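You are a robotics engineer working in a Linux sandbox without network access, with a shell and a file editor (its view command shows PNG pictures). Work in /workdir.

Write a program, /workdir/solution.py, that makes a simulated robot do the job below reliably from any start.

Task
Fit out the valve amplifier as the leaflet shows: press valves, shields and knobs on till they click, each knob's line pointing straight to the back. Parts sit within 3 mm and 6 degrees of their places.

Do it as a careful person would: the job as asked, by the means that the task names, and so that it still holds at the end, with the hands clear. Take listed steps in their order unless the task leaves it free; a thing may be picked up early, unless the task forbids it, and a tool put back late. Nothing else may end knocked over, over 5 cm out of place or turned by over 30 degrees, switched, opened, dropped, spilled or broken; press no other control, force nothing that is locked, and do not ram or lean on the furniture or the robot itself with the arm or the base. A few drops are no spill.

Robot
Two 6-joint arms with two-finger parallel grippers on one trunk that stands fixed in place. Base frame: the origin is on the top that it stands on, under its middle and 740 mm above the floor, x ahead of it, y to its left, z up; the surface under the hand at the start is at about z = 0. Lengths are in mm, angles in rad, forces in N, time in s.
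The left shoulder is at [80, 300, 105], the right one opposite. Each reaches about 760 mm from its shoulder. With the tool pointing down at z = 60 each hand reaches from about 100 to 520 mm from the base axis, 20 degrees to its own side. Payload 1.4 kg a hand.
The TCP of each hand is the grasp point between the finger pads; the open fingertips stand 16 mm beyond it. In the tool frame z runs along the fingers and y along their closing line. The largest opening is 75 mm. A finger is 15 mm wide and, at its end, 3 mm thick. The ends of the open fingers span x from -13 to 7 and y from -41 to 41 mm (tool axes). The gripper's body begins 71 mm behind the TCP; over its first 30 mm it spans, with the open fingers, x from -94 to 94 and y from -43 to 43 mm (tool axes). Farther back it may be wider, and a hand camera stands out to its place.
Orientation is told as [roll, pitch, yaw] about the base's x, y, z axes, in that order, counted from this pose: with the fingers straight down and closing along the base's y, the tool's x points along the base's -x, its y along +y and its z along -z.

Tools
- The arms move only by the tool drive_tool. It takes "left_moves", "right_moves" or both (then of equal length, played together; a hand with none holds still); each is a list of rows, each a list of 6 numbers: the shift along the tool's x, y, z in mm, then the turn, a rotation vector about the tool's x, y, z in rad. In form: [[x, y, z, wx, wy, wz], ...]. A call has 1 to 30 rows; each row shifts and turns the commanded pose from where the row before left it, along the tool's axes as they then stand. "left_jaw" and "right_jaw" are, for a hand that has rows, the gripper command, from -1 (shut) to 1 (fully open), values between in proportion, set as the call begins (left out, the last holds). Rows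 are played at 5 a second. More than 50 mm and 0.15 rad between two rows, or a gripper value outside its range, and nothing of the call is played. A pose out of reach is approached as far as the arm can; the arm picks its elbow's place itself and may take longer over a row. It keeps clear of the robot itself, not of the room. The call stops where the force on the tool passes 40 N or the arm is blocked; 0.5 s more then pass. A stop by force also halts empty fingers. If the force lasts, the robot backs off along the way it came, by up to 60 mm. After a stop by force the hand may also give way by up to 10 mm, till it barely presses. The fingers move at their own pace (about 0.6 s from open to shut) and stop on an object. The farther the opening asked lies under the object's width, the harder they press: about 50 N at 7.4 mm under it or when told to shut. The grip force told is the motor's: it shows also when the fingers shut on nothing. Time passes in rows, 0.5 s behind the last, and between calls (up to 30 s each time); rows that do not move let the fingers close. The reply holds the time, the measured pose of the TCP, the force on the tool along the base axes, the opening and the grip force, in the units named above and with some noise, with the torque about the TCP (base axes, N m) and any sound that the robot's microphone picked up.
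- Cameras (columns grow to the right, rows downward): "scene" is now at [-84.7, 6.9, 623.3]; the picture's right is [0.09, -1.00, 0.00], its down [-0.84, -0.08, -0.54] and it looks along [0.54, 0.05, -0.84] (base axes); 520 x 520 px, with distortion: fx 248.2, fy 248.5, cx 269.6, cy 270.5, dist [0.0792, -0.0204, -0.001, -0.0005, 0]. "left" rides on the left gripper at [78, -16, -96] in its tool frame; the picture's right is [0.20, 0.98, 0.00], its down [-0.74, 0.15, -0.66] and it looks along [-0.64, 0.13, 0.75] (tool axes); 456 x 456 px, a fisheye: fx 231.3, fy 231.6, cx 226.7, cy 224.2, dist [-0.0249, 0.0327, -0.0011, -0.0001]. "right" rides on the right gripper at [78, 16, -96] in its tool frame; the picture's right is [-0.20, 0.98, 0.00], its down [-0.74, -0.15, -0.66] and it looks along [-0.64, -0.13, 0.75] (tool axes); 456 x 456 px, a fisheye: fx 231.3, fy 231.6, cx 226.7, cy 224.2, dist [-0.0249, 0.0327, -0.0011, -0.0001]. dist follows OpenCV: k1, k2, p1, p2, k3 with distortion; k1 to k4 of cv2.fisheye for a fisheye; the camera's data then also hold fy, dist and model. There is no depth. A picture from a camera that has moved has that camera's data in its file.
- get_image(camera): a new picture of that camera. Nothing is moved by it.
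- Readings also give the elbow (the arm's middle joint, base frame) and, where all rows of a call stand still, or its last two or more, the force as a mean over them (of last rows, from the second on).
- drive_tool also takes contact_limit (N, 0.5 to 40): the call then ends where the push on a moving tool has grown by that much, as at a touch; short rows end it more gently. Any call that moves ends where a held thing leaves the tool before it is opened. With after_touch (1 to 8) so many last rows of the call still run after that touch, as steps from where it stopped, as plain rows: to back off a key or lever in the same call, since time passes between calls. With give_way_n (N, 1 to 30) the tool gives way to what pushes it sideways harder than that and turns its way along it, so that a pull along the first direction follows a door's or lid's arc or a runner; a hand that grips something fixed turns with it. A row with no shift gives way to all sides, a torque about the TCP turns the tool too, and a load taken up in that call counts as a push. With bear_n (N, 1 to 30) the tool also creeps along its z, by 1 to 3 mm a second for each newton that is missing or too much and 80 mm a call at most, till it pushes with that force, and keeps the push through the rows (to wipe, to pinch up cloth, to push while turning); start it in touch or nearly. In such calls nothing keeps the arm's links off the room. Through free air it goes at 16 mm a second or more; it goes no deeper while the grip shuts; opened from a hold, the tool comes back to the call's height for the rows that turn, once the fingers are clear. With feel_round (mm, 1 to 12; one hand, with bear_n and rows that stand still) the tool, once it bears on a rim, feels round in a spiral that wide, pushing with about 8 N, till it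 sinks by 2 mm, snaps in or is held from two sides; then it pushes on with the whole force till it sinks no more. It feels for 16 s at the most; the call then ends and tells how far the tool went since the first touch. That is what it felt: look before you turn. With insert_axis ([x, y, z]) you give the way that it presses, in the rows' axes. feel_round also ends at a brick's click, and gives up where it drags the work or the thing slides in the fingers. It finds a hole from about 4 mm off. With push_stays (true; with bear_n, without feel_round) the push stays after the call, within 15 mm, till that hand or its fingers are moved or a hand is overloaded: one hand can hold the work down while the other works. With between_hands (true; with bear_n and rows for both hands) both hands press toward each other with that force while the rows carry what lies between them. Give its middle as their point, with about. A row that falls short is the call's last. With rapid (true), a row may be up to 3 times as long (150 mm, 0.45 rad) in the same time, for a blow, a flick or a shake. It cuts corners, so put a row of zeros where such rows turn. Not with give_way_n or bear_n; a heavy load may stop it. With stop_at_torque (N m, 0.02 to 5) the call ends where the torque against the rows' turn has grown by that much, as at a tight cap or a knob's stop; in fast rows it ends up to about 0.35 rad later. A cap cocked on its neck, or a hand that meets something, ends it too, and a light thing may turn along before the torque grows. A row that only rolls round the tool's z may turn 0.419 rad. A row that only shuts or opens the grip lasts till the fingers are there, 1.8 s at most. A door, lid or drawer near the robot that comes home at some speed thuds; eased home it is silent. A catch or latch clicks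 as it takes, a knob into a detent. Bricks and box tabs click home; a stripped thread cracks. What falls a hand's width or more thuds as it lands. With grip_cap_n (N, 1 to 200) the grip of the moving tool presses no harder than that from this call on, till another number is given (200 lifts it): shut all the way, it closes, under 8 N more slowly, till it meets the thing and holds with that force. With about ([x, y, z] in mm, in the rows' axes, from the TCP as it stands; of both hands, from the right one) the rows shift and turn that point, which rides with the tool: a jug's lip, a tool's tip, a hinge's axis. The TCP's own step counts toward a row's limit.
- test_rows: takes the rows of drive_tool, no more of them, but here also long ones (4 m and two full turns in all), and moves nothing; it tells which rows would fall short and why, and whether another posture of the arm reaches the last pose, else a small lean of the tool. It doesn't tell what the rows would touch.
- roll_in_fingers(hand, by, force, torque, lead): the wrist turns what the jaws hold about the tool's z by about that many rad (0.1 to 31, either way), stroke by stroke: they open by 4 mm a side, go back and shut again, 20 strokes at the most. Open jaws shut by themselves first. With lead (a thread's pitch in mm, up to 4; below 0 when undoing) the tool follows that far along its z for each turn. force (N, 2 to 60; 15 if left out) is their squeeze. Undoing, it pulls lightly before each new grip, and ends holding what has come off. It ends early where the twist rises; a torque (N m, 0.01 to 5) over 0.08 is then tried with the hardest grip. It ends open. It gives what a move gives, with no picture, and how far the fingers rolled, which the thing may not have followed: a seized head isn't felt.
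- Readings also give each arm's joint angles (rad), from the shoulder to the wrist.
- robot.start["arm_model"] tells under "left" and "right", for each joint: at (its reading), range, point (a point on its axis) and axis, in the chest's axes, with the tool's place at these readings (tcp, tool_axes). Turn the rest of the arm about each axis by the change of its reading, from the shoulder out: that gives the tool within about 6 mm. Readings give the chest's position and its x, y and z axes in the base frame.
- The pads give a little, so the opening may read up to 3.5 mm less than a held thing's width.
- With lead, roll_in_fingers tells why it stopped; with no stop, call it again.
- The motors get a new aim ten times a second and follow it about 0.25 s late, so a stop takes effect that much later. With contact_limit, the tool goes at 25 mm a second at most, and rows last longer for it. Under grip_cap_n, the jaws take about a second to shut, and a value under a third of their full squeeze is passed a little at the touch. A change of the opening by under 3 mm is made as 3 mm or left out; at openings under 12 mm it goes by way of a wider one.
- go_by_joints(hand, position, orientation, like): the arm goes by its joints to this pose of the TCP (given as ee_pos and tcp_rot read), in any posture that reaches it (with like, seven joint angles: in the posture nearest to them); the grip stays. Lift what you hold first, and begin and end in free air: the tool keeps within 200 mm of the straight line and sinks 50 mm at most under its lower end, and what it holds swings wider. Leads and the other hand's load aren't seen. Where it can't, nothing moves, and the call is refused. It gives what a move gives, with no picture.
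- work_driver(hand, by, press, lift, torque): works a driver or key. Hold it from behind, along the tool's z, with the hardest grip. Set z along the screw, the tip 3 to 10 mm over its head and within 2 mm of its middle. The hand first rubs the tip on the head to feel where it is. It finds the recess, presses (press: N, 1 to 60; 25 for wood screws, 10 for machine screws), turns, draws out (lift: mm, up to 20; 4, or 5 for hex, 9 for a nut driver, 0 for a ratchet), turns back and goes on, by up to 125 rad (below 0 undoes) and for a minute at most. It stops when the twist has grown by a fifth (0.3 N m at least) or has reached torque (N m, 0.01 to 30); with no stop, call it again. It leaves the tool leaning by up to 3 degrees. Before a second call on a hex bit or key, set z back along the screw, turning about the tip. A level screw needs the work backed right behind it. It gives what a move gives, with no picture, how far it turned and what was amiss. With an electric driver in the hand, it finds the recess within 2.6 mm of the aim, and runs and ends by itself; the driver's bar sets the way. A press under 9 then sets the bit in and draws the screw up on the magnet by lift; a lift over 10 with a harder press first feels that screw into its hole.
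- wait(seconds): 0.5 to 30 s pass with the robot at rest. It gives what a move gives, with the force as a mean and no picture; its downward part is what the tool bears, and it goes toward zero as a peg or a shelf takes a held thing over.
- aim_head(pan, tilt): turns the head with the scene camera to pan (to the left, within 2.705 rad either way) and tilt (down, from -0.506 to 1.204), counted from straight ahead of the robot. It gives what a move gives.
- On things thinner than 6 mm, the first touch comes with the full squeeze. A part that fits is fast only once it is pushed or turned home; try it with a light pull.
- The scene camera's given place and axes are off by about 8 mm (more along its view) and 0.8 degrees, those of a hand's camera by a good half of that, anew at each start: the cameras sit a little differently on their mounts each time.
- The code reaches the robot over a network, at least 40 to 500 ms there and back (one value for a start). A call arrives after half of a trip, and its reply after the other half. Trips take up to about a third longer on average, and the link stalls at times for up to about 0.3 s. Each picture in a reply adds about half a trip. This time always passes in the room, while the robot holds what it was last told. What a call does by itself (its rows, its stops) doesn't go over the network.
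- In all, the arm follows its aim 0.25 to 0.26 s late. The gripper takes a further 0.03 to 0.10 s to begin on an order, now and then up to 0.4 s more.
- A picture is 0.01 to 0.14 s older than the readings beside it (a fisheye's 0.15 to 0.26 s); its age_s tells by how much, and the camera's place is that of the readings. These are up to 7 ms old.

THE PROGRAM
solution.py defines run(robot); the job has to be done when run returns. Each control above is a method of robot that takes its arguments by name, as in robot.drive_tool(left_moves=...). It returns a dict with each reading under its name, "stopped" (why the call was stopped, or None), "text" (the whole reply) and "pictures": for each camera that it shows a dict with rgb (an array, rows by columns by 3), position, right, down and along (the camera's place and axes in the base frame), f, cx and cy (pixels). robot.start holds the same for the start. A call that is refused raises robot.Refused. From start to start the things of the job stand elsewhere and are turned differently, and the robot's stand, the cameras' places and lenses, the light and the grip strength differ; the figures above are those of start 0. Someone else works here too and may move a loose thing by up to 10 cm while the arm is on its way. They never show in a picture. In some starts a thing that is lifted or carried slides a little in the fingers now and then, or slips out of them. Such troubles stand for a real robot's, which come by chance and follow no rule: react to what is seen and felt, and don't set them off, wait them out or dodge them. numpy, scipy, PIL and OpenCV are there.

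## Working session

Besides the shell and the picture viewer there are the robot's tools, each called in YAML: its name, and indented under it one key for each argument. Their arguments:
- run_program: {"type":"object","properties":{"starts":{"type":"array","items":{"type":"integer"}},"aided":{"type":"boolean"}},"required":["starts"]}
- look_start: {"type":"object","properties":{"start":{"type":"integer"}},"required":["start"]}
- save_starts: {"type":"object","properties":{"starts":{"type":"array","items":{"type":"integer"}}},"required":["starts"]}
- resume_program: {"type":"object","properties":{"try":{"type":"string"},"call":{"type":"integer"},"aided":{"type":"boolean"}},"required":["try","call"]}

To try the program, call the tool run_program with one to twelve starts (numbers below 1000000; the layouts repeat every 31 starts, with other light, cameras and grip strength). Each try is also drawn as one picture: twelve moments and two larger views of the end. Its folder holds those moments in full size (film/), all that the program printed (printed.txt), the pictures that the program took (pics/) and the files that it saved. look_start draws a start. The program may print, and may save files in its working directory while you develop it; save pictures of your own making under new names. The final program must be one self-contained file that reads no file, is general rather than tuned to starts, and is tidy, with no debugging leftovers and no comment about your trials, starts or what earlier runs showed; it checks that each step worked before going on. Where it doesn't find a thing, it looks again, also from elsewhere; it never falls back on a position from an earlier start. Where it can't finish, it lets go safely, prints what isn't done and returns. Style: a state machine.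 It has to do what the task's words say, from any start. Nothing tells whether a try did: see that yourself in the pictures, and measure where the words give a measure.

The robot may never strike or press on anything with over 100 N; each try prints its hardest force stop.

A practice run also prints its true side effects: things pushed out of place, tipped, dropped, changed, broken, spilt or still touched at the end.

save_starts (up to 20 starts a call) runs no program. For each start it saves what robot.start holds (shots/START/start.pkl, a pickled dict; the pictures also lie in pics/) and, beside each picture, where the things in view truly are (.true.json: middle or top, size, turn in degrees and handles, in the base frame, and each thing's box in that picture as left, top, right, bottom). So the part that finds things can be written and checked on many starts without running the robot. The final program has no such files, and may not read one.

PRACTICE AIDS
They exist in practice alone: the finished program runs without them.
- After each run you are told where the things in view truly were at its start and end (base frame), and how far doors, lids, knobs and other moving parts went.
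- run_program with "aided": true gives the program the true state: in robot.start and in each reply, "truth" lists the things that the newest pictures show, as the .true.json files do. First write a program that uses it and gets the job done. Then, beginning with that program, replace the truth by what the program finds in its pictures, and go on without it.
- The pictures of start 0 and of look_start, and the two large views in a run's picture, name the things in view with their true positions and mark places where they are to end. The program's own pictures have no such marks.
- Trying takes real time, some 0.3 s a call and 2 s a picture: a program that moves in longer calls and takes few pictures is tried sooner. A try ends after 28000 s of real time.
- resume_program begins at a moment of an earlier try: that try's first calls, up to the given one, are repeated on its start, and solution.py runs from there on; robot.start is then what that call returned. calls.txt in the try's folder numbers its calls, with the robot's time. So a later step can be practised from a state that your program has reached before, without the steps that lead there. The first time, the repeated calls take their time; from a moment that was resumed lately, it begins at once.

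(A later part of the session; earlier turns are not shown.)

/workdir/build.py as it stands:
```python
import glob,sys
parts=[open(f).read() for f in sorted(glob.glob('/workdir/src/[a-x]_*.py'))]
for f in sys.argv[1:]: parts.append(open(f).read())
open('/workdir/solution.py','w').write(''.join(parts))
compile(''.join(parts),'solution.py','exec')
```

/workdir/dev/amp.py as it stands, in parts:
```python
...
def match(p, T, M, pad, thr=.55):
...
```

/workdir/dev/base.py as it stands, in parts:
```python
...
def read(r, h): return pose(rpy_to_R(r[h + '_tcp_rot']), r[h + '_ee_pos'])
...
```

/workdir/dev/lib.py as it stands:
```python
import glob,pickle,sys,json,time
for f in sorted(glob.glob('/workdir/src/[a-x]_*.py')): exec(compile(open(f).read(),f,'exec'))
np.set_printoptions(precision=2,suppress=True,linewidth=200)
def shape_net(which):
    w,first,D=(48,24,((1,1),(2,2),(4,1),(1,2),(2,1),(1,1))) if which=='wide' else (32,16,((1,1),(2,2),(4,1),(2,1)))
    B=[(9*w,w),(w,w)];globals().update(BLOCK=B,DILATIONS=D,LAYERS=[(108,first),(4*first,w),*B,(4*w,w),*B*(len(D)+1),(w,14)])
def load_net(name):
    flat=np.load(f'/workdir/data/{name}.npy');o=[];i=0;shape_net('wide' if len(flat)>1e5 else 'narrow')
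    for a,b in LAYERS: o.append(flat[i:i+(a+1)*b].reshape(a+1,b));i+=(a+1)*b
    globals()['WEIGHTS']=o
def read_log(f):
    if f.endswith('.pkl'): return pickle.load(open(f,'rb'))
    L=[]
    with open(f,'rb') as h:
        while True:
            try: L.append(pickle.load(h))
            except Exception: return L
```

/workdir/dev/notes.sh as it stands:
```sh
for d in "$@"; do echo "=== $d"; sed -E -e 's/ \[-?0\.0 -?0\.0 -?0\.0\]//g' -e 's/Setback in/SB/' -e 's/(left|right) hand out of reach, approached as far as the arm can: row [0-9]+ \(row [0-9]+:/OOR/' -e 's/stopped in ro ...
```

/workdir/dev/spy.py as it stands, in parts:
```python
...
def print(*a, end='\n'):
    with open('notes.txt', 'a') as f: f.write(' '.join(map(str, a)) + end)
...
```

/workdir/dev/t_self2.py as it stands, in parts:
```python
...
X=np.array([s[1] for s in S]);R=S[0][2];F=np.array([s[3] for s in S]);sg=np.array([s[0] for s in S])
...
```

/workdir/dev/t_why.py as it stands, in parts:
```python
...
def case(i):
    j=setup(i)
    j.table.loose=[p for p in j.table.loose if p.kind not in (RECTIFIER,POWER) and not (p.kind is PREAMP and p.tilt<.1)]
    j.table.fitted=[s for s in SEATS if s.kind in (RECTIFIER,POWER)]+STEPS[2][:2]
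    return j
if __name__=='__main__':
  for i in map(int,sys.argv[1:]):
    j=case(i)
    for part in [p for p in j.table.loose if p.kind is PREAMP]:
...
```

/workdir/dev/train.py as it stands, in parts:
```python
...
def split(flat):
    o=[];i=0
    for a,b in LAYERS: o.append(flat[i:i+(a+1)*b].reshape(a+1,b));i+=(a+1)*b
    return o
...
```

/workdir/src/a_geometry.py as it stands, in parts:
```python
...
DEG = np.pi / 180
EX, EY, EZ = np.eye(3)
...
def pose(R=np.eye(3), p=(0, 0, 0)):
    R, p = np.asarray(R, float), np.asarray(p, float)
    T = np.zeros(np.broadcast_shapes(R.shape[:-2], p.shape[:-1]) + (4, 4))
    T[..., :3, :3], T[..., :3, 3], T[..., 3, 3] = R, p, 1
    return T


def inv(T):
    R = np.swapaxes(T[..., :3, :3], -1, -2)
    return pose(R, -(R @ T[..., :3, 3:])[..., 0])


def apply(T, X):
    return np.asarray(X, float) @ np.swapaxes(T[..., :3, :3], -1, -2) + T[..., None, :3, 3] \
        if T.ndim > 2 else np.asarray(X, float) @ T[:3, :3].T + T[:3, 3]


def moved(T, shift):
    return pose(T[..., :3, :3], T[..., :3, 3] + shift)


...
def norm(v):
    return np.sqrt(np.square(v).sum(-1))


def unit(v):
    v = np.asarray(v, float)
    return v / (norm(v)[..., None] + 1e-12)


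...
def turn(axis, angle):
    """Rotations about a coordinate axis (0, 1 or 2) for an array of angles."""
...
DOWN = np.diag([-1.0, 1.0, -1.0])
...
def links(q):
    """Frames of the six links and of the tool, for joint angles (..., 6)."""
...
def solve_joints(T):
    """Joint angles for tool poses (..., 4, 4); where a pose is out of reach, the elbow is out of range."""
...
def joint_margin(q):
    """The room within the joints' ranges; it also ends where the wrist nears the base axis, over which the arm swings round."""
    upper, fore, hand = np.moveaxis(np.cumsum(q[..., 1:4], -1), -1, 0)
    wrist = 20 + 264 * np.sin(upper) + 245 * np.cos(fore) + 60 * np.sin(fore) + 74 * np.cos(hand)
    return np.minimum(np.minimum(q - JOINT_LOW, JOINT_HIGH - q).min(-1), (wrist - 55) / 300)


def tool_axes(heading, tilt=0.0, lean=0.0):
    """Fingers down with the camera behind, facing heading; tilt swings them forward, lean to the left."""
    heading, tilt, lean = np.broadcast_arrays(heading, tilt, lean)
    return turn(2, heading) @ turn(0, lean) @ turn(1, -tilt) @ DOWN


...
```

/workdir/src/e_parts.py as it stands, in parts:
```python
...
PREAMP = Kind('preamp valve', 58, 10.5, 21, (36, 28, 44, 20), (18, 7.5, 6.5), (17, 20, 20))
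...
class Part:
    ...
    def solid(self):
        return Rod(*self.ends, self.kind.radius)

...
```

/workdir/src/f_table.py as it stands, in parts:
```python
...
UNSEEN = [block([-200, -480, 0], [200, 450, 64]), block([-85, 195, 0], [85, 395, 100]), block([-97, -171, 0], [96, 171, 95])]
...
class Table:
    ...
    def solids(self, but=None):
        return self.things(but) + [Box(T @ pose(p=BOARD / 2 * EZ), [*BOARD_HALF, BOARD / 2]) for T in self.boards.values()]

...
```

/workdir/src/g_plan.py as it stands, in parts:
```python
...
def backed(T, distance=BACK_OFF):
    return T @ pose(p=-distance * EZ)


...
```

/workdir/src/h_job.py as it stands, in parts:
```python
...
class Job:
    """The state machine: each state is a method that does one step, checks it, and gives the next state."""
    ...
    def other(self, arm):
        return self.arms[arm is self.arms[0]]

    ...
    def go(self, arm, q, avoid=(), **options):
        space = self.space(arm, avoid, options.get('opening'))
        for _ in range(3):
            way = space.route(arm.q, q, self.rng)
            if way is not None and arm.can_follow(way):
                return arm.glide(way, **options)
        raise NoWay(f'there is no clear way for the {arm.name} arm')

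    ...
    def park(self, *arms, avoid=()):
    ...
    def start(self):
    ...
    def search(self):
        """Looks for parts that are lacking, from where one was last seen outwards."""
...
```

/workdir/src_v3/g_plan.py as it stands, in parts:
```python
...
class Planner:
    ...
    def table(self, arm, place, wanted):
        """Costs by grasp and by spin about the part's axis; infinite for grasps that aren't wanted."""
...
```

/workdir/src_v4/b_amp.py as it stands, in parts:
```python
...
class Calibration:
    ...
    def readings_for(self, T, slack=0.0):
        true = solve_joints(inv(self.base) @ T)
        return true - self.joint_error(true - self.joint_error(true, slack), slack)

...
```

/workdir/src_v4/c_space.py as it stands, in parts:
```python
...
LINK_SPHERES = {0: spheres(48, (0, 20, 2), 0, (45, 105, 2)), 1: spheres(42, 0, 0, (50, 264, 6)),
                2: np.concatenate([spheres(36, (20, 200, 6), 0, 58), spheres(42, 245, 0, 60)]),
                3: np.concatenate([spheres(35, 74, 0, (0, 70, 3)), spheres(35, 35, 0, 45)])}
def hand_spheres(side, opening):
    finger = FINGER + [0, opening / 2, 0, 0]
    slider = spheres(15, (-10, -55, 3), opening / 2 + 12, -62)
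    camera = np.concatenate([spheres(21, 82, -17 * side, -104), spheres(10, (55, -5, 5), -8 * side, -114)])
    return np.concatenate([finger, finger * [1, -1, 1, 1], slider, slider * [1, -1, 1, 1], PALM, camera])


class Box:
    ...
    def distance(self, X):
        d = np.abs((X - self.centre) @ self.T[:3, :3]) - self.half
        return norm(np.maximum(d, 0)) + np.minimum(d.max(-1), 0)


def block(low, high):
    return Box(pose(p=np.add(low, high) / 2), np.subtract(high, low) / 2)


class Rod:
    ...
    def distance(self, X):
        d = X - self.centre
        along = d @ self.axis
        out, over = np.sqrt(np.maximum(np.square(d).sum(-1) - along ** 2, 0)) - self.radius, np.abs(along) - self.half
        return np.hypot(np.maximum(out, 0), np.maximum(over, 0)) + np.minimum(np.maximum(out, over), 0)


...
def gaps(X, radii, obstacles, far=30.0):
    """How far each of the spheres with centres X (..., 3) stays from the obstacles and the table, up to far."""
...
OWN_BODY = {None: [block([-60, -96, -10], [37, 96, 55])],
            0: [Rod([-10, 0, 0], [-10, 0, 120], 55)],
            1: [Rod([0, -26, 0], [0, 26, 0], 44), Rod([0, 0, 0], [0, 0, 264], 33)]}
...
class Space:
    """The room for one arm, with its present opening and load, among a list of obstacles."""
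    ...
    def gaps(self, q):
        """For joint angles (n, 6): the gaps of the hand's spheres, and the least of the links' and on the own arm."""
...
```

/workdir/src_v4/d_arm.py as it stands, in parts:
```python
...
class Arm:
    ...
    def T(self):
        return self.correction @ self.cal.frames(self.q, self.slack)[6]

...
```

```bash
cd /workdir && cat dev/t_self.py | head -40; cat dev/t_self2.py | head -30; cat > /tmp/a.py <<'EOF'
exec(open('dev/lib.py').read())
for q in ([1.38,0.73,-0.39,0.84,0.3,-0.89],[1.42,0.57,-0.11,0.57,0.2,-0.89],[1.44, 0.58, -0.19, 0.67, 0.18, -0.83],[1.39, 0.78, -0.55, 0.99, 0.3, -0.84]):
    F=pose(p=[60,-300,0])@links(np.array(q));H=hand_spheres(-1,34);X=apply(F[6],H[:,:3])
    b=block([0,204,-10],[97,396,55]);d=b.distance(X)-H[:,3];print('tcp',F[6][:3,3].round(),'leftbase',d.min().round(),H[d.argmin()],'minx',X[(X[:,0]-H[:,3]).argmin()].round(),H[(X[:,0]-H[:,3]).argmin()],'wrist',F[3][:3,3].round(),F[4][:3,3].round(),'elbow',F[2][:3,3].round())
EOF
python3 /tmp/a.py
```

```text
exec(open('/workdir/dev/lib.py').read())
import re
from scipy.optimize import minimize
D=[]
for run in ('008_start3','008_start8','008_start15'):
    for e in pickle.load(open(f'runs/{run}/log.pkl','rb')):
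        if 'probes' in e:
            s=SIDE[e['h']]
            for Ts,t in e['probes']:
                m=re.search(r"\(row (\d+): ([^;]*)",t)
                if not m or 'body' not in m.group(2): continue
                k=int(m.group(1))-1
                if k<1: continue
                Ts=moved(np.array(Ts),[-60,-300*s,0]);q=solve_joints(Ts[k-1:k+1])
                if joint_margin(q).min()<0: continue
                D.append((s,q))
print(len(D))
out=[]
for s,q in D:
    F=links(q.mean(0));H=hand_spheres(s,75);X=apply(F[6],H[:,:3]);R=H[:,3]
    X=np.vstack([X,apply(F[3],LINK_SPHERES[3][:,:3])]);R=np.r_[R,LINK_SPHERES[3][:,3]]
    res=[]
    for l in (0,1):
        Y=apply(F[l],LINK_SPHERES[l][:,:3]);d=norm(X[:,None]-Y)-R[:,None]-LINK_SPHERES[l][:,3]
        i,j=np.unravel_index(d.argmin(),d.shape);res.append((d.min(),l,i,j,X[i,2]))
    out.append(min(res))
out=np.array(out);print(np.percentile(out[:,0],[0,5,25,50,75,95,100]),len(H))
import collections
G=collections.defaultdict(list)
for o in out:G[(int(o[1]),int(o[3]),int(o[2]))].append(o[0])
for k in sorted(G):
    if len(G[k])>4:print(k,H[k[2]] if k[2]<len(H) else 'link',len(G[k]),np.percentile(G[k],[0,25,50,75,100]))
k=0
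for (s,q),o in zip(D,out):
    if o[0]>18:
        k+=1
        if k%5: continue
        F=links(q.mean(0));H=hand_spheres(s,75);X=apply(F[6],H[:,:3]);i=(X[:,0]-H[:,3]).argmin()
        print(s,q.mean(0),'gap',o[0].round(),'tcp',F[6,:3,3].round(),'minx',(X[i]-[H[i,3],0,0]).round(),i,'cam',X[99].round(),'minz',(X[:,2]-H[:,3]).min().round())
exec(open('/workdir/dev/t_self.py').read().split('out=[]')[0])
S=[]
for s,q in D:
    F=links(q.mean(0));H=hand_spheres(s,75);X=apply(F[6],H[:,:3]);R=H[:,3]
    X=np.vstack([X,apply(F[3],LINK_SPHERES[3][:,:3])]);R=np.r_[R,LINK_SPHERES[3][:,3]]
    S.append((s,X,R,F,q.mean(0)))
X=np.array([s[1] for s in S]);R=S[0][2];F=np.array([s[3] for s in S]);sg=np.array([s[0] for s in S])
X0=np.einsum('nij,nkj->nki',inv(F[:,0])[:,:3,:3],X)+inv(F[:,0])[:,None,:3,3]
X1=np.einsum('nij,nkj->nki',inv(F[:,1])[:,:3,:3],X)+inv(F[:,1])[:,None,:3,3]
def g(p):
    a=(block([-100,-p[1],-100],[p[0],p[1],p[2]]).distance(X)-R).min(1)
    b=(Rod([p[3],0,0],[p[3],0,p[4]],p[5]).distance(X0)-R).min(1)
    c=(Rod([0,-p[7],0],[0,p[7],0],p[6]).distance(X1)-R).min(1)
    d=(Rod([0,0,0],[0,0,264],p[8]).distance(X1)-R).min(1)
    return np.array([a,b,c,d])
best=None
for p0 in ([40,100,20,0,80,45,45,45,30],[50,130,60,0,80,45,45,45,30],[40,150,30,0,80,35,45,35,30]):
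    r=least_squares(lambda p:g(p).min(0),p0,loss='cauchy',f_scale=4);print(r.x,r.cost,np.percentile(r.fun,[0,5,25,50,75,95,99]),np.bincount(g(r.x).argmin(0)))
    if best is None or r.cost<best.cost:best=r
ok=(X[...,2]-R).min(1)>-3
print(ok.sum(),np.percentile(best.fun[ok],[0,5,25,50,75,95,99]))
for i in np.flatnonzero((best.fun>14)&ok)[:30]: 
    j=(X[i,:,0]-R).argmin();print(sg[i],S[i][4],best.fun[i].round(),F[i,6,:3,3].round(),X[i,j].round(),j)
tcp [141. 208.  41.] leftbase 10.0 [-27.5  22.5 -13.    5.5] minx [ 77. 214. 136.] [-88.  32. -67.  16.] wrist [145. 139. 277.] [150. 167. 208.] elbow [  97. -108.  302.]
tcp [137. 205.  49.] leftbase 6.0 [-22.5  21.5  -6.    4.5] minx [ 62. 199. 136.] [-88.  32. -67.  16.] wrist [121. 104. 272.] [127. 142. 209.] elbow [  84. -139.  327.]
tcp [128. 203.  61.] leftbase 4.0 [-16.  20.   5.   3.] minx [ 55. 204. 150.] [-88.  32. -67.  16.] wrist [114. 111. 288.] [119. 146. 224.] elbow [  81. -137.  326.]
tcp [135. 209.  57.] leftbase 9.0 [-16.  20.   5.   3.] minx [ 73. 222. 154.] [-88.  32. -67.  16.] wrist [142. 150. 295.] [147. 175. 226.] elbow [ 97. -98. 293.]
```

```bash
cd /workdir && cat > dev/t_why2.py <<'EOF'
exec(open('dev/t_why.py').read().split("if __name__=='__main__':\n  for i in map(int,sys.argv[1:]):\n    j=case")[0])
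def room(j,arm,part,x,play):
    h,tilt,depth,spin,skew=x.T
    G=pose(turn(2,spin))@pose(tool_axes(0,tilt),h[:,None]*EZ)@pose(turn(2,skew))@pose(p=3*EX-depth[:,None]*EZ);T=part.T@G
    out=np.full(len(x),-50.);q=solve_joints(inv(arm.cal.base)@T);k=(T[:,2,2]<0)&(joint_margin(q)>0)
    if not k.any(): return out,q
    sp=Space(arm,j.table.solids(part)+j.other(arm).solids(j.other(arm).rest,75),21+play)
    r=[]
    for TT in (T[k],backed(T[k],20),backed(T[k]),moved(T[k],24*EZ)):
        qq=arm.readings_for(TT);hand,rm=sp.gaps(qq);X=apply(TT,sp.hand[:,:3])
        base=np.min([(OWN_BODY[None][0].distance(apply(inv(a.cal.base),X))-sp.hand[:,3]).min(1)-7 for a in j.arms],0)
        r+=[(hand+3*(sp.hand[:,3]<3.2)).min(1),rm/4+2,base,100*(joint_margin(qq)-.04)]
    X=apply(T[k],sp.hand[:,:3]);r.append((part.solid().distance(X)-sp.hand[:,3]).min(1)-1.5)
    out[k]=np.min(r,0);return out,q
rng=np.random.default_rng(0)
for i in map(int,sys.argv[1:]):
    j=case(i)
    for part in [p for p in j.table.loose if p.kind is PREAMP][-1:]:
      for arm in j.arms[:1]:
        for ms,play in ((0,8),(0,13),(.35,16),(.6,22)):
            lo,hi=np.array([10,-np.pi,0,-np.pi,-ms]),np.array([48,np.pi,11,np.pi,ms])
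            x=rng.uniform(lo,hi,(12000,5));v,q=room(j,arm,part,x,play)
            for it in range(8):
                x=x[np.argsort(-v)[:30]];x=np.concatenate([x,(x.repeat(15,0)+rng.normal(size=(450,5))*[4,.12,1.5,.08,.08]*.85**it).clip(lo,hi)]);v,q=room(j,arm,part,x,play)
            b=v.argmax();print(i,arm.name,ms,play,'room',v[b].round(1),(x[b]*[1,1/DEG,1,1/DEG,1/DEG]).round(),np.round(q[b],2).tolist())
EOF
python3 dev/t_why2.py 26 10 17 23 3 5 29 12; tail -1 data/net3.log
```

```text
26 left 0 8 room 2.6 [48. 55.  8.  0.  0.] [0.71, 0.11, 0.92, 1.13, -0.22, -0.32]
26 left 0 13 room 2.7 [48. 58. 11. -6.  0.] [0.78, 0.04, 0.95, 1.12, -0.26, -0.21]
26 left 0.35 16 room 2.5 [48. 55. 11. -8. -2.] [0.81, 0.09, 0.94, 1.13, -0.28, -0.2]
26 left 0.6 22 room 1.8 [48. 55. 11. -9. -4.] [0.83, 0.1, 0.94, 1.13, -0.28, -0.22]
10 left 0 8 room 2.5 [  10. -125.   11. -168.    0.] [-0.85, 0.11, 0.89, 1.17, 0.13, 0.56]
10 left 0 13 room 2.2 [  10. -125.   11. -168.    0.] [-0.85, 0.12, 0.89, 1.18, 0.13, 0.55]
10 left 0.35 16 room 2.5 [  10. -118.   11. -165.   -9.] [-0.73, 0.04, 0.9, 1.16, 0.09, 0.53]
10 left 0.6 22 room 1.9 [  10. -115.   11. -163.  -13.] [-0.67, 0.01, 0.9, 1.16, 0.07, 0.53]
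17 left 0 8 room 2.5 [ 45.  77.  11. -14.   0.] [-0.53, 0.04, 0.74, 1.07, -0.18, 0.25]
17 left 0 13 room 2.9 [ 48.  79.  11. -12.   0.] [-0.56, 0.02, 0.75, 1.06, -0.16, 0.21]
17 left 0.35 16 room 4.4 [ 48.  79.  11.  -9. -14.] [-0.55, 0.01, 0.75, 1.05, -0.11, -0.03]
17 left 0.6 22 room 6.4 [ 48.  80.  11.  -3. -19.] [-0.6, -0.04, 0.78, 1.03, -0.03, -0.18]
23 left 0 8 room 2.5 [  10. -100.   11. -162.    0.] [-0.61, 0.01, 0.75, 1.03, -0.27, 0.27]
23 left 0 13 room 2.5 [  10. -100.   11. -166.    0.] [-0.66, -0.01, 0.75, 1.03, -0.21, 0.21]
23 left 0.35 16 room 4.4 [ 10. -92.  11. 171. -15.] [-0.93, -0.19, 0.86, 0.94, 0.16, -0.37]
23 left 0.6 22 room 6.1 [ 12. -91.  11. 176. -20.] [-0.84, -0.24, 0.89, 0.93, 0.08, -0.38]
3 left 0 8 room 2.7 [ 12. -90.   8. 180.   0.] [1.15, -0.2, 0.87, 0.88, 0.01, -0.44]
3 left 0 13 room 5.1 [  12.  -90.    8. -180.    0.] [1.15, -0.19, 0.86, 0.89, 0.01, -0.43]
3 left 0.35 16 room 6.5 [ 33. -90.  11. 179.   0.] [1.09, -0.28, 0.91, 0.92, 0.03, -0.5]
3 left 0.6 22 room 8.3 [  10.  -91.   11. -180.   -4.] [1.18, -0.18, 0.84, 0.91, 0.0, -0.49]
5 left 0 8 room 2.7 [41. 90.  7. -4.  0.] [-0.79, -0.43, 1.03, 1.03, -0.04, 0.78]
5 left 0 13 room 5.0 [48. 90. 11. -6.  0.] [-0.79, -0.38, 0.99, 1.05, -0.06, 0.78]
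5 left 0.35 16 room 6.1 [47. 90. 11. -4.  2.] [-0.82, -0.42, 1.01, 1.04, -0.04, 0.79]
5 left 0.6 22 room 5.5 [47. 90. 11. -5.  1.] [-0.8, -0.4, 1.0, 1.05, -0.06, 0.78]
29 left 0 8 room 2.5 [  14. -111.   11. -169.    0.] [-0.45, 0.12, 0.72, 1.14, -0.1, 0.23]
29 left 0 13 room 4.0 [  16. -114.   11. -175.    0.] [-0.52, 0.16, 0.7, 1.16, -0.03, 0.14]
29 left 0.35 16 room 5.5 [  10. -109.   11. -178.   -7.] [-0.53, 0.08, 0.74, 1.11, 0.01, -0.02]
29 left 0.6 22 room 6.2 [  10. -107.   11. -174.  -19.] [-0.43, 0.05, 0.75, 1.1, -0.04, -0.12]
12 left 0 8 room 2.6 [  15.  -91.    8. -170.    0.] [0.09, -0.35, 0.99, 1.06, -0.13, 0.78]
12 left 0 13 room 5.0 [  16. -101.   11. -172.    0.] [-0.07, -0.23, 0.94, 1.08, -0.01, 0.63]
12 left 0.35 16 room 5.5 [  10.  -92.   11. -173.    6.] [-0.01, -0.39, 0.99, 1.06, -0.09, 0.78]
12 left 0.6 22 room 6.5 [  10.  -99.   11. -179.   14.] [-0.22, -0.34, 0.99, 1.05, 0.05, 0.7]
2000 242s ce 0.387 err 1.86 pooled [1.36 2.18 1.5  2.21]
```

```bash
cd /workdir && cat > dev/x6.py <<'EOF'

import pickle, re
def nominal_gap(q, side, opening):
    F = links(q); H = hand_spheres(side, opening); X = apply(F[:, 6], H[:, :3]); out = []
    for link, solids in OWN_BODY.items():
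        local = X if link is None else apply(inv(F[:, link]), X)
        out += [(s.distance(local) - H[:, 3]).min(1) for s in solids]
    return np.min(out, 0), (X[..., 2] - H[:, 3]).min(1)
def run(robot):
    j = Job(robot); j.start(); rng = np.random.default_rng(1); out = []
    for arm in j.arms:
        j.park(*j.arms, avoid=UNSEEN)
        home = solve_joints(pose(tool_axes(0, -0.15), [190, 0, 190]))
        for opening in (30, 50):
            j.go(arm, home, opening=opening); n = 0
            while n < 170:
                R = turn(2, rng.uniform(-1.2, 1.2, 400)) @ turn(1, rng.uniform(-.2, .8, 400)) @ turn(0, rng.uniform(-.6, .6, 400)) @ turn(2, rng.uniform(-2, 2, 400)) @ DOWN
                p = rng.uniform([60, -140, 14], [150, 140, 35], (400, 3)); T = pose(R, p); q = solve_joints(T); g, z = nominal_gap(q, arm.side, opening)
                for T0 in T[(joint_margin(q) > .1) & (g > 17) & (g < 24) & (z > 2)]:
                    d = -unit(T0[:3, 3] * [1, .4, 0]); Ts = np.array([moved(T0, d * 1.3 * k) for k in range(23)]); qs = solve_joints(Ts)
                    up = solve_joints(moved(T0, [40, 0, 70]))
                    if joint_margin(qs).min() < .03 or joint_margin(up) < .05 or n >= 170: continue
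                    rows = arm.rows([*np.linspace(arm.command, up, 7)[1:], *qs])[0]
                    t = robot.test_rows(**{arm.name + '_moves': rows})['text']; n += 1
                    out.append((arm.side, opening, qs, t))
    pickle.dump(out, open('probes.pkl', 'wb'))
EOF
python3 build.py dev/x6.py
```

```text
(no output)
```

run_program:
  starts: [22]
  aided: true

```text
start 22: the program ran to its end; ended at 208 s after 703 calls; force stops 0; side effects: none; picture: runs/030_start22/film.png
truly, at the start (base frame, mm): small preamp valve middle [261.0, 403.0, 39.0], turned -93.0 degrees; small preamp valve middle [258.0, 341.0, 39.0], turned -93.0 degrees; small preamp valve middle [255.0, 279.0, 39.0], turned -93.0 degrees; valve shield middle [327.0, -183.0, 40.0], turned -90.0 degrees; valve shield middle [327.0, -245.0, 40.0], turned -90.0 degrees; valve shield middle [327.0, -307.0, 40.0], turned -90.0 degrees; power valve middle [328.0, 338.0, 53.0], turned -93.0 degrees; power valve middle [325.0, 276.0, 53.0], turned -93.0 degrees; rectifier valve middle [331.0, 400.0, 55.0], turned -93.0 degrees; control knob middle [255.0, -176.0, 18.0], turned -90.0 degrees; control knob middle [255.0, -222.0, 18.0], turned -90.0 degrees; control knob middle [195.0, -273.0, 14.0], turned -31.0 degrees; control knob middle [255.0, -314.0, 18.0], turned -90.0 degrees; red patch plug middle [444.0, -365.0, 7.0], turned -90.0 degrees; valve board middle [286.0, 340.0, 11.0], turned -93.0 degrees; red patch plug middle [444.0, -405.0, 7.0], turned -90.0 degrees
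truly, at the end (base frame, mm): small preamp valve middle [261.0, 403.0, 39.0], turned -93.0 degrees; small preamp valve middle [258.0, 341.0, 39.0], turned -93.0 degrees; small preamp valve middle [255.0, 279.0, 39.0], turned -93.0 degrees; valve shield middle [327.0, -183.0, 40.0], turned -90.0 degrees; valve shield middle [327.0, -245.0, 40.0], turned -90.0 degrees; valve shield middle [327.0, -307.0, 40.0], turned -90.0 degrees; power valve middle [328.0, 338.0, 53.0], turned -93.0 degrees; power valve middle [325.0, 276.0, 53.0], turned -93.0 degrees; rectifier valve middle [331.0, 400.0, 55.0], turned -93.0 degrees; control knob middle [255.0, -176.0, 18.0], turned -90.0 degrees; control knob middle [255.0, -222.0, 18.0], turned -90.0 degrees; control knob middle [195.0, -273.0, 14.0], turned -31.0 degrees; control knob middle [255.0, -314.0, 18.0], turned -90.0 degrees; knob board middle [285.0, -245.0, 5.0], turned -90.0 degrees; red patch lead middle [329.0, -385.0, 3.0]; red patch plug middle [444.0, -365.0, 7.0], turned -90.0 degrees
```

```bash
cd /workdir && cat > dev/t_self3.py <<'EOF'
exec(open('/workdir/dev/lib.py').read())
import re,collections
P=pickle.load(open('runs/030_start22/probes.pkl','rb'));D=[];C=collections.Counter()
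for s,o,qs,t in P:
    m=re.search(r"\(row (\d+): ([^;]*)",t)
    if not m: C['free']+=1;D.append((s,o,qs[-1],0));continue
    k=int(m.group(1))-7;C[m.group(2)[:30],k>0]+=1
    if 'body' in m.group(2) and k>0: D.append((s,o,(qs[k]+qs[k-1])/2,1))
print(C);print(P[3][3][:400])
F=links(np.array([d[2] for d in D]));H=np.array([hand_spheres(d[0],d[1]) for d in D]);X=np.einsum('nij,nkj->nki',F[:,6,:3,:3],H[...,:3])+F[:,6,None,:3,3];R=H[...,3];hit=np.array([d[3] for d in D])>0;op=np.array([d[1] for d in D])
loc=lambda l:np.einsum('nij,nkj->nki',inv(F[:,l])[:,:3,:3],X)+inv(F[:,l])[:,None,:3,3]
X0,X1=loc(0),loc(1)
def g(p,full=False):
    a=[block([-60,-p[1],-10],[p[0],p[1],p[2]]).distance(X)-R,Rod([p[3],0,0],[p[3],0,p[4]],p[5]).distance(X0)-R,Rod([0,-p[7],0],[0,p[7],0],p[6]).distance(X1)-R,Rod([0,0,0],[0,0,264],p[8]).distance(X1)-R]
    return np.array(a) if full else np.array(a).min(2)
p0=np.array([37,96,55,-10,120,55,44,26,33.]);G=g(p0);A=g(p0,True)
for k in range(4):
  for o in (30,50):
    m=hit&(G.argmin(0)==k)&(op==o)
    if m.any(): print(k,o,m.sum(),np.percentile(G[k,m],[0,5,25,50,75,95,100]).round(1),collections.Counter(map(lambda r:round(float(r),1),R[m,A[k][m].argmin(1)])).most_common(5))
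print('free',np.percentile(G.min(0)[~hit],[0,5,25,50,75,100]) if (~hit).any() else '')
r=least_squares(lambda p:np.r_[np.where(hit,g(p[:9]).min(0)-p[9],(g(p[:9]).min(0)-p[9]).clip(max=0)),.03*(p-[*p0,7])],[*p0,7],loss='cauchy',f_scale=2);print(r.x.round(1),np.percentile(r.fun[:len(hit)][hit],[0,5,25,50,75,95,100]).round(1),np.bincount(g(r.x).argmin(0)[hit]))
EOF
python3 dev/t_self3.py
```

```text
Counter({("the arm would meet the robot's", True): 431, 'free': 249})
left hand would fall short: row 25, 26, 27, 28, 29 (row 25: the arm would meet the robot's body; short by 4.0 mm and 0.0 rad; no clear posture reaches the last pose from here; it does with the tool turned by [-0.105, 0.227, -0.087] rad about the base axes)
0 30 51 [-6.4 -4.3 -2.6 -1.   2.9  4.5  6.6] [(2.0, 14), (7.0, 13), (9.0, 10), (11.5, 5), (3.0, 3)]
0 50 58 [-6.5 -4.7 -1.9  2.2  4.5  7.8 14.4] [(9.0, 16), (2.0, 12), (7.0, 11), (11.5, 9), (5.5, 4)]
1 30 6 [-1.3 -1.1 -0.3  0.3  2.1  3.4  3.6] [(21.0, 4), (16.0, 1), (2.0, 1)]
1 50 9 [-6.5 -5.7 -3.   3.2  4.5  6.7  7.6] [(21.0, 5), (2.0, 4)]
2 30 121 [-9.4 -6.4 -2.8 -0.1  3.3  6.4 11.5] [(16.0, 96), (21.0, 17), (32.0, 7), (15.0, 1)]
2 50 138 [-5.3 -3.1 -0.3  2.3  5.   7.7  9.4] [(15.0, 108), (21.0, 16), (16.0, 10), (10.0, 2), (32.0, 2)]
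3 30 22 [-5.   0.9  3.1  4.4  5.6  7.5  8.2] [(21.0, 22)]
3 50 26 [0.5 0.8 2.6 4.8 6.2 8.1 8.9] [(21.0, 26)]
free [-8.79 -5.88 -1.88  2.11  9.3  20.82]
[  7.5  73.6  48.  -18.5 149.   13.9  14.    4.1   5.1  32.6] [-9.6 -4.3 -1.6  0.7  2.9  6.  17. ] [129   2 236  64]
```

```bash
cd /workdir && grep -a "robot's body" runs/02[3-6]*/notes.txt | grep -av "start147" | sed -E 's/runs.//; s/notes.txt: +!!//; s/hand out of reach, approached as far as the arm can//; s/the arm would meet the robot.s body//' | cut -c1-210
```

```text
024_start45/ press t=2659.9 #491 right q [1.0, -0.74, 1.09, 0.2, -0.39, 0.19] F [2.2, 1.1, 8.8] f 11 | right : row 1 (row 1: ; short by 7.0 mm and 0.017 rad)
024_start45/ leave t=2663.5 #491 right q [1.0, -0.72, 1.12, 0.29, -0.39, 0.19] F [1.7, -2.1, 1.9] f 11 | right : row 1 (row 1: ; short by 29.0 mm and 0.122 rad)
025_start64/ press t=2658.8 #385 right q [0.71, -0.4, 0.75, 1.17, 0.09, -0.47] F [2.0, 1.3, 10.6] f 22 | right : row 3 (row 3: ; short by 4.0 mm and 0.0 rad)
025_start64/ align t=2666.9 #387 right q [0.71, -0.51, 0.78, 1.15, 0.09, -0.47] F [2.3, 1.1, 0.9] f 22 | right : row 1 (row 1: ; short by 10.0 mm and 0.087 rad)
025_start66/ press t=1664.7 #291 right q [0.9, -0.56, 1.14, 0.0, -0.48, 0.23] F [-2.2, 0.9, 1.5] f 13 | right : row 1 (row 1: ; short by 4.0 mm and 0.017 rad) / stopped in row 2 (right hand): the arm was blocke
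025_start68/ press t=1882.1 #255 right q [1.03, -0.6, 1.16, -0.04, -0.62, 0.3] F [-0.6, 0.1, 16.6] f 14 | right : row 3 (row 3: ; short by 6.0 mm and 0.017 rad)
025_start68/ leave t=1886.6 #255 right q [1.03, -0.58, 1.2, 0.03, -0.59, 0.31] F [0.9, 1.4, 7.7] f 14 | right : row 1 (row 1: ; short by 23.0 mm and 0.087 rad)
025_start69/ press t=1672.0 #250 right q [0.83, -0.57, 1.04, 0.18, -0.27, 0.16] F [1.8, 2.9, 10.6] f 14 | right : row 1 (row 1: ; short by 7.0 mm and 0.017 rad)
025_start69/ leave t=1675.8 #250 right q [0.83, -0.56, 1.07, 0.26, -0.25, 0.18] F [0.4, 1.1, 6.2] f 14 | right : row 1 (row 1: ; short by 29.0 mm and 0.105 rad)
025_start72/ press t=1693.5 #254 right q [0.79, -0.6, 1.09, 0.13, -0.23, 0.14] F [0.2, 1.0, 11.7] f 12 | right : row 2 (row 2: ; short by 11.0 mm and 0.035 rad)
025_start88/ calibrate t=149.1 #18 right q [0.06, -1.02, 0.9, 1.16, 0.4, 1.72] F [1.5, 2.0, 2.0] f 0 | right : row 8 (row 8: ; short by 2.0 mm and 0.052 rad)
025_start88/ survey t=282.0 #38 left q [1.34, 0.27, 0.58, 1.34, -0.17, -0.19] F [0.1, -2.3, -0.2] f 0 | left : row 1 (row 1: ; short by 14.0 mm and 0.07 rad)
025_start91/ press t=1412.7 #225 right q [0.81, -0.58, 1.05, 0.15, -0.19, 0.07] F [3.0, 2.5, 11.0] f 14 | right : row 1 (row 1: ; short by 8.0 mm and 0.017 rad)
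025_start91/ leave t=1416.6 #225 right q [0.81, -0.57, 1.09, 0.24, -0.17, 0.07] F [1.1, 0.9, 5.8] f 14 | right : row 1 (row 1: ; short by 30.0 mm and 0.105 rad)
026_start126/ press t=2972.0 #393 right q [0.71, -0.41, 0.75, 1.17, 0.08, -0.44] F [1.0, 0.5, 7.0] f 19 | right : row 2 (row 2: ; short by 4.0 mm and 0.0 rad)
026_start132/ press t=1610.2 #270 right q [0.8, -0.61, 1.06, 0.17, -0.2, 0.19] F [2.6, 1.9, 10.2] f 13 | right : row 1 (row 1: ; short by 6.0 mm and 0.017 rad)
026_start132/ leave t=1613.6 #270 right q [0.8, -0.6, 1.09, 0.26, -0.19, 0.2] F [0.6, 0.4, 4.8] f 13 | right : row 1 (row 1: ; short by 34.0 mm and 0.122 rad)
026_start133/ press t=2005.0 #280 right q [1.32, -0.77, 1.21, 0.43, -1.01, 0.73] F [1.0, 4.4, 1.5] f 9 | right : row 1 (row 1: ; short by 7.0 mm and 0.035 rad)
026_start133/ press t=2008.0 #282 right q [1.32, -0.77, 1.21, 0.43, -1.01, 0.73] F [1.4, 2.9, 1.2] f 13 | right : row 1 (row 1: ; short by 19.0 mm and 0.087 rad)
026_start133/ leave t=2012.9 #282 right q [1.33, -0.78, 1.21, 0.48, -0.98, 0.74] F [1.1, 0.6, 1.0] f 13 | right : row 1 (row 1: ; short by 4.0 mm and 0.017 rad)
026_start133/ pick t=2558.1 #357 right q [-0.84, -0.73, 1.11, 0.95, 0.09, -1.16] F [-0.2, 0.6, 2.6] f 15 | right : row 1 (row 1: ; short by 4.0 mm and 0.035 rad)
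026_start134/ press t=2231.9 #269 right q [0.8, -0.57, 1.05, 0.15, -0.24, 0.15] F [2.0, -0.9, 11.6] f 13 | right : row 1 (row 1: ; short by 5.0 mm and 0.017 rad)
```

```bash
cd /workdir && ls data | grep -E "02[56]" | head -30 | tr '\n' ' '; cat dev/p_q.py; cat > /tmp/a.py <<'EOF'
exec(open('dev/lib.py').read())
def entries(f):
    with open(f,'rb') as h:
        while True:
            try: yield pickle.load(h)
            except EOFError: return
for pat,n,q in (('026*132',270,[0.8, -0.61, 1.06, 0.17, -0.2, 0.19]),('026*133',280,[1.32, -0.77, 1.21, 0.43, -1.01, 0.73]),('026*134',269,[0.8, -0.57, 1.05, 0.15, -0.24, 0.15]),('025*68',255,[1.03, -0.6, 1.16, -0.04, -0.62, 0.3]),('025*69',250,[0.83, -0.57, 1.04, 0.18, -0.27, 0.16]),('026*133',357,[-0.84, -0.73, 1.11, 0.95, 0.09, -1.16])):
    E=list(entries(glob.glob(f'data/{pat}.log')[0]));ql=[e['q'] for e in E[:n] if e['cam']=='left'][-1]
    def balls(q,s):
        F=pose(p=[60,300*s,0])@links(np.array(q));return [(l,apply(F[l],b[:,:3]),b[:,3]) for l,b in [*LINK_SPHERES.items(),(6,hand_spheres(s,50))]]
    A,B=balls(q,-1),balls(ql,1)
    d=min(((norm(a[:,None]-b)-ra[:,None]-rb).min(),la,lb) for la,a,ra in A for lb,b,rb in B)
    own=min(((norm(a[:,None]-b)-ra[:,None]-rb).min(),la,lb) for la,a,ra in A for lb,b,rb in A if la>lb+1 and lb<2)
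    print(pat,np.round(ql,2),d,own,'elbow',(pose(p=[60,-300,0])@links(np.array(q)))[2,:3,3].round())
EOF
python3 /tmp/a.py
```

```text
025_start62.log 025_start64.log 025_start65.log 025_start66.log 025_start68.log 025_start69.log 025_start72.log 025_start77.log 025_start78.log 025_start85.log 025_start88.log 025_start91.log 026_start125.log 026_start126.log 026_start127.log 026_start129.log 026_start132.log 026_start133.log 026_start134.log 026_start141.log 026_start147.log 026_start148.log 026_start150.log 026_start153.log exec(open('dev/lib.py').read())
f=open(sys.argv[1],'rb');a,b=map(int,sys.argv[2:4]);n=0
while n<b:
    try: r=pickle.load(f)
    except EOFError: break
    n+=1
    if n>=a: q=r['q'];print(n,r['tag'],r['cam'],round(r['time']),np.round(q,2).tolist(),'r',round(float(norm(links(q)[4,:2,3]))),r['patches'])
026*132 [-0.37  0.11  0.35  1.48 -0.95 -1.96] (np.float64(118.61026259214358), 6, 6) (np.float64(76.55667281410183), 6, 0) elbow [ -31. -394.  321.]
026*133 [-0.97  0.14 -0.11  1.   -0.67  1.36] (np.float64(35.56554463541002), 6, 6) (np.float64(53.24518491256276), 6, 0) elbow [  19. -459.  295.]
026*134 [-1.24 -0.42  0.83  0.37 -0.21  1.69] (np.float64(56.547956605502165), 6, 6) (np.float64(79.94657121962643), 6, 0) elbow [ -25. -388.  327.]
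025*68 [-0.62  0.11  0.03  0.96 -0.35 -0.28] (np.float64(87.61327042365693), 6, 6) (np.float64(75.45218687244656), 2, 0) elbow [  -6. -411.  323.]
025*69 [-0.72  0.12 -0.1   1.24 -0.77  1.61] (np.float64(40.267155203009665), 6, 6) (np.float64(77.53052914904058), 6, 0) elbow [ -23. -390.  327.]
026*133 [-1.19 -0.89  1.08  0.16 -0.64  1.9 ] (np.float64(184.30070012814488), 1, 6) (np.float64(11.650367333475245), 6, 0) elbow [ -44. -184.  302.]
```

```bash
cd /workdir && grep -a -B1 -A2 "t=1610.2" runs/026_start132/notes.txt | cut -c1-700; cat > dev/x7.py <<'EOF'

import pickle, re
def run(robot):
    j = Job(robot); j.start(); rng = np.random.default_rng(1); out = []
    for arm in j.arms:
        j.park(*j.arms, avoid=UNSEEN)
        n = 0
        for q in [np.array(x) * [-arm.side, 1, 1, 1, -arm.side, -arm.side] for x in ([0.8, -0.61, 1.06, 0.17, -0.2, 0.19], [1.03, -0.6, 1.16, -0.04, -0.62, 0.3], [1.32, -0.77, 1.21, 0.43, -1.01, 0.73])] + list(rng.uniform([-1.3, -1.1, .6, -.6, -1, -1], [1.3, 0, 1.45, 1, 1, 1], (200, 6))):
            qs = np.linspace(arm.command, q, 31)[1:]
            try: t = robot.test_rows(**{arm.name + '_moves': arm.rows(qs)[0]})['text']
            except robot.Refused as e: continue
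            out.append((arm.side, 75, qs, t))
    pickle.dump(out, open('probes.pkl', 'wb'))
EOF
python3 build.py dev/x7.py
```

```text
#254 t1541 shield [170, -198, 14] [-0.2 -1.3 0.0] t90/90 r24@60 seat (shift 6 line_up) (shift 6 align) | al [0.5 -0.5 1.4] t1/1 f(1.3,0.4,2.4)
  !! press t=1610.2 #270 right q [0.8, -0.61, 1.06, 0.17, -0.2, 0.19] F [2.6, 1.9, 10.2] f 13 | right hand out of reach, approached as far as the arm can: row 1 (row 1: the arm would meet the robot's body; short by 6.0 mm and 0.017 rad)

  !! leave t=1613.6 #270 right q [0.8, -0.6, 1.09, 0.26, -0.19, 0.2] F [0.6, 0.4, 4.8] f 13 | right hand out of reach, approached as far as the arm can: row 1 (row 1: the arm would meet the robot's body; short by 34.0 mm and 0.122 rad)
```

run_program:
  starts: [9]
  aided: true

```text
start 9: the program ran to its end; ended at 47 s after 410 calls; force stops 0; side effects: none; picture: runs/031_start9/film.png
truly, at the start (base frame, mm): small preamp valve middle [143.0, 251.0, 16.0], turned -140.0 degrees; small preamp valve middle [207.0, 195.0, 39.0], turned -90.0 degrees; small preamp valve middle [207.0, 133.0, 39.0], turned -90.0 degrees; valve shield middle [260.0, -319.0, 23.0], turned -30.0 degrees; valve shield middle [323.0, -402.0, 21.0], turned 1.0 degrees; valve shield middle [287.0, -471.0, 23.0], turned 32.0 degrees; power valve middle [277.0, 195.0, 53.0], turned -90.0 degrees; power valve middle [277.0, 133.0, 53.0], turned -90.0 degrees; rectifier valve middle [277.0, 257.0, 55.0], turned -90.0 degrees; control knob middle [199.0, -329.0, 18.0], turned -88.0 degrees; control knob middle [221.0, -460.0, 18.0], turned -62.0 degrees; control knob middle [90.0, -468.0, 9.0], turned -135.0 degrees; valve board middle [235.0,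 195.0, 11.0], turned -90.0 degrees; knob board middle [232.0, -396.0, 5.0], turned -88.0 degrees; amplifier leaflet middle [545.0, -100.0, 133.0], turned -90.0 degrees; red patch plug middle [394.0, -515.0, 7.0], turned -90.0 degrees
truly, at the end (base frame, mm): small preamp valve middle [143.0, 251.0, 16.0], turned -140.0 degrees; small preamp valve middle [207.0, 195.0, 39.0], turned -90.0 degrees; small preamp valve middle [207.0, 133.0, 39.0], turned -90.0 degrees; valve shield middle [260.0, -319.0, 23.0], turned -30.0 degrees; valve shield middle [323.0, -402.0, 21.0], turned 1.0 degrees; valve shield middle [287.0, -471.0, 23.0], turned 32.0 degrees; power valve middle [277.0, 195.0, 53.0], turned -90.0 degrees; power valve middle [277.0, 133.0, 53.0], turned -90.0 degrees; rectifier valve middle [277.0, 257.0, 55.0], turned -90.0 degrees; control knob middle [199.0, -329.0, 18.0], turned -88.0 degrees; control knob middle [221.0, -460.0, 18.0], turned -62.0 degrees; control knob middle [90.0, -468.0, 9.0], turned -135.0 degrees; red patch lead middle [279.0, -535.0, 3.0]; knob board middle [232.0, -396.0, 5.0], turned -88.0 degrees; blue patch lead middle [279.0, -605.0, 3.0]; red patch plug middle [394.0, -515.0, 7.0], turned -90.0 degrees
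```

```bash
cd /workdir && cat > /tmp/a.py <<'EOF'
exec(open('/workdir/dev/lib.py').read())
import re,collections
P=pickle.load(open('runs/031_start9/probes.pkl','rb'));C=collections.Counter()
for s,o,qs,t in P[:3]: print(t[:200])
for s,o,qs,t in P:
    m=re.search(r"\(row (\d+): ([^;]*)",t)
    if not m: C['free']+=1;continue
    k=int(m.group(1))-1;C[m.group(2)[:30]]+=1
    q=qs[k];F=links(q);H=hand_spheres(s,75);X=np.vstack([apply(F[6],H[:,:3]),apply(F[3],LINK_SPHERES[3][:,:3])]);R=np.r_[H[:,3],LINK_SPHERES[3][:,3]]
    d=min((so.distance(X if l is None else apply(inv(F[l]),X))-R).min() for l,S in OWN_BODY.items() for so in S)
    if d>10 and C['shown']<25: C['shown']+=1;print(s,k,np.round(q,2).tolist(),round(d),round(joint_margin(q),2),t[t.index('(row'):][:90])
print(C)
EOF
python3 /tmp/a.py
```

```text
every row is in reach
every row is in reach
every row is in reach
-1.0 29 [1.26, -0.44, 1.12, -0.02, 0.61, -0.07] 41 0.36 (row 30: the arm would meet the robot's body; short by 21.0 mm and 0.07 rad; no clear post
Counter({'free': 346, "the arm would meet the robot's": 60, 'shown': 1})
```

```bash
cd /workdir && grep -aho "as far as the arm can: row [0-9, ]*" runs/*/notes.txt runs/*/printed.txt 2>/dev/null | sed -E 's/[0-9]+/N/g' | sort | uniq -c; grep -ah "as far as the arm can" runs/*/notes.txt | grep -a " / " | cut -c1-330 | head -5; grep -n -A6 -B6 " 1610.2" runs/026_start132/calls.txt | cut -c1-260
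```

```text
    206 as far as the arm can: row N 
  !! align t=1703.8 left q [-0.68, 0.01, 0.26, 1.34, -0.4, 2.03] F [-2.8, 4.0, -0.3] f 34 | left hand out of reach, approached as far as the arm can: row 14 (row 14: joint 6 at its end (1 is at the shoulder); short by 3.0 mm and 0.017 rad) / left joints allow a turn about the tool's z of: [0.0, -4.363] / heard: pop
  !! lift t=1708.0 left q [-0.69, 0.03, 0.17, 1.41, -0.6, 2.05] F [-3.8, 2.4, -2.3] f 34 | left hand out of reach, approached as far as the arm can: row 6 (row 6: joint 6 at its end (1 is at the shoulder); short by 4.0 mm and 0.017 rad) / left joints allow a turn about the tool's z of: [0.0, -4.363]
  !! lift t=1712.5 left q [-0.69, 0.05, 0.03, 1.53, -0.71, 2.05] F [-4.1, 2.5, -3.3] f 34 | left hand out of reach, approached as far as the arm can: row 8 (row 8: joint 4, 6 at its end (1 is at the shoulder); short by 4.0 mm and 0.0 rad) / left joints allow a turn about the tool's z of: [0.0, -0.698]
  !! lift t=1715.7 left q [-0.69, 0.05, 0.03, 1.52, -0.81, 2.05] F [-3.1, 2.7, -3.8] f 34 | left hand out of reach, approached as far as the arm can: row 1 (row 1: joint 4, 6 at its end (1 is at the shoulder); short by 4.0 mm and 0.0 rad) / left joints allow a turn about the tool's z of: [0.0, -0.698]
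  !! lift t=1718.8 left q [-0.69, 0.05, 0.01, 1.53, -0.91, 2.06] F [-3.3, 2.0, -3.6] f 34 | left hand out of reach, approached as far as the arm can: row 1 (row 1: joint 4, 6 at its end (1 is at the shoulder); short by 5.0 mm and 0.0 rad) / left joints allow a turn about the tool's z of: [0.0, -0.698]
933-933 1604.1 s drive_tool
934-934 1605.7 s drive_tool
935-935 1607.2 s drive_tool
936-936 1607.3 s get_image
937-937 1607.6 s get_image
938-938 1609.5 s drive_tool
939:939 1610.2 s drive_tool
940-940 1612.0 s drive_tool
941-941 1612.8 s drive_tool
942-942 1613.6 s drive_tool
943-943 1613.7 s test_rows
944-944 1620.0 s drive_tool
945-945 1623.4 s drive_tool
```

```bash
cd /workdir && cat > dev/stats.py <<'EOF'
import re,sys,glob,collections,numpy as np
R=collections.defaultdict(list)
for f in sorted(x for a in sys.argv[1:] for x in glob.glob(f'runs/{a}_*/notes.txt')):
    for blk in re.split(r'\n(?=#\d+ t)',open(f,errors='ignore').read())[1:]:
        k=blk.split()[2];m=re.search(r'=> \[(\S+) (\S+) (\S+)\] t\d+/(\d+)(?: y(\S+))?',blk)
        if m: R[k].append((np.hypot(float(m[1]),float(m[2])),float(m[3]),int(m[4]),abs(float(re.match(r'-?\d+',m[5])[0])) if m[5] else 0,blk.count('RETRY'),f[5:-10]+blk.split()[0]))
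for k,L in R.items():
    A=np.array([l[:5] for l in L]);print(k,len(L),'xy',np.bincount(np.round(A[:,0]).astype(int))[:8],'tilt',np.bincount(A[:,2].astype(int))[:10],'yaw',np.bincount(A[:,3].astype(int))[:10],'retries',np.bincount(A[:,4].astype(int)),[l[5] for l in L if l[0]>2.5 or l[2]>4 or l[3]>4 or abs(l[1])>2])
EOF
python3 dev/stats.py 025 026; tail -2 data/net3.log
```

```text
rectif 24 xy [13 11] tilt [11 10  3] yaw [24] retries [16  8] []
power 46 xy [34 12] tilt [22 24] yaw [46] retries [39  6  1] []
preamp 68 xy [36 26  5  1] tilt [15 25 14  7  5  1  1] yaw [68] retries [41 10  8  5  1  0  2  0  1] ['025_start66#129', '025_start68#166']
shield 59 xy [59] tilt [59] yaw [59] retries [47 11  1] []
knob 68 xy [68] tilt [68] yaw [30 30  6  2] retries [58  7  2  0  0  1] []
4000 494s ce 0.398 err 1.93 pooled [1.4  2.24 1.54 2.26]
6000 804s ce 0.388 err 1.92 pooled [1.4  2.24 1.54 2.26]
```

```bash
cd /workdir && cat data/net2.log; cat data/net1.log | head -8; cat data/net3.log
```

```text
17560 10831.519963855593
100 15s ce 0.203 err 1.22 pooled [0.97 1.42 1.07 1.55]
2000 341s ce 0.249 err 1.40 pooled [1.07 1.61 1.19 1.62]
4000 606s ce 0.273 err 1.45 pooled [1.1  1.64 1.22 1.68]
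6000 1438s ce 0.276 err 1.45 pooled [1.08 1.66 1.2  1.7 ]
8000 1936s ce 0.273 err 1.44 pooled [1.08 1.65 1.21 1.69]
10000 2389s ce 0.265 err 1.42 pooled [1.06 1.61 1.19 1.68]
12000 2684s ce 0.258 err 1.39 pooled [1.05 1.59 1.16 1.64]
14000 2969s ce 0.251 err 1.36 pooled [1.03 1.53 1.16 1.61]
16000 3254s ce 0.244 err 1.32 pooled [1.   1.48 1.1  1.52]
18000 3495s ce 0.237 err 1.29 pooled [0.99 1.44 1.09 1.5 ]
20000 3721s ce 0.226 err 1.27 pooled [0.97 1.44 1.08 1.48]
22000 3962s ce 0.219 err 1.23 pooled [0.94 1.37 1.03 1.44]
24000 4247s ce 0.206 err 1.20 pooled [0.93 1.34 1.04 1.43]
10884 7070.936194579361
100 8s ce 3.098 err 12.20 pooled [ 2.86 25.88  3.45 27.15]
2000 164s ce 1.030 err 4.33 pooled [2.27 4.73 2.72 5.09]
4000 304s ce 0.604 err 2.87 pooled [1.75 3.15 2.02 3.38]
6000 472s ce 0.530 err 2.53 pooled [1.59 2.79 1.81 2.93]
8000 665s ce 0.491 err 2.36 pooled [1.52 2.54 1.74 2.72]
10000 862s ce 0.469 err 2.28 pooled [1.46 2.51 1.7  2.66]
12000 1050s ce 0.454 err 2.20 pooled [1.44 2.41 1.65 2.52]
22091 14074.443863638662
100 11s ce 0.292 err 1.32 pooled [0.99 1.46 1.18 1.65]
2000 242s ce 0.387 err 1.86 pooled [1.36 2.18 1.5  2.21]
4000 494s ce 0.398 err 1.93 pooled [1.4  2.24 1.54 2.26]
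6000 804s ce 0.388 err 1.92 pooled [1.4  2.24 1.54 2.26]
```

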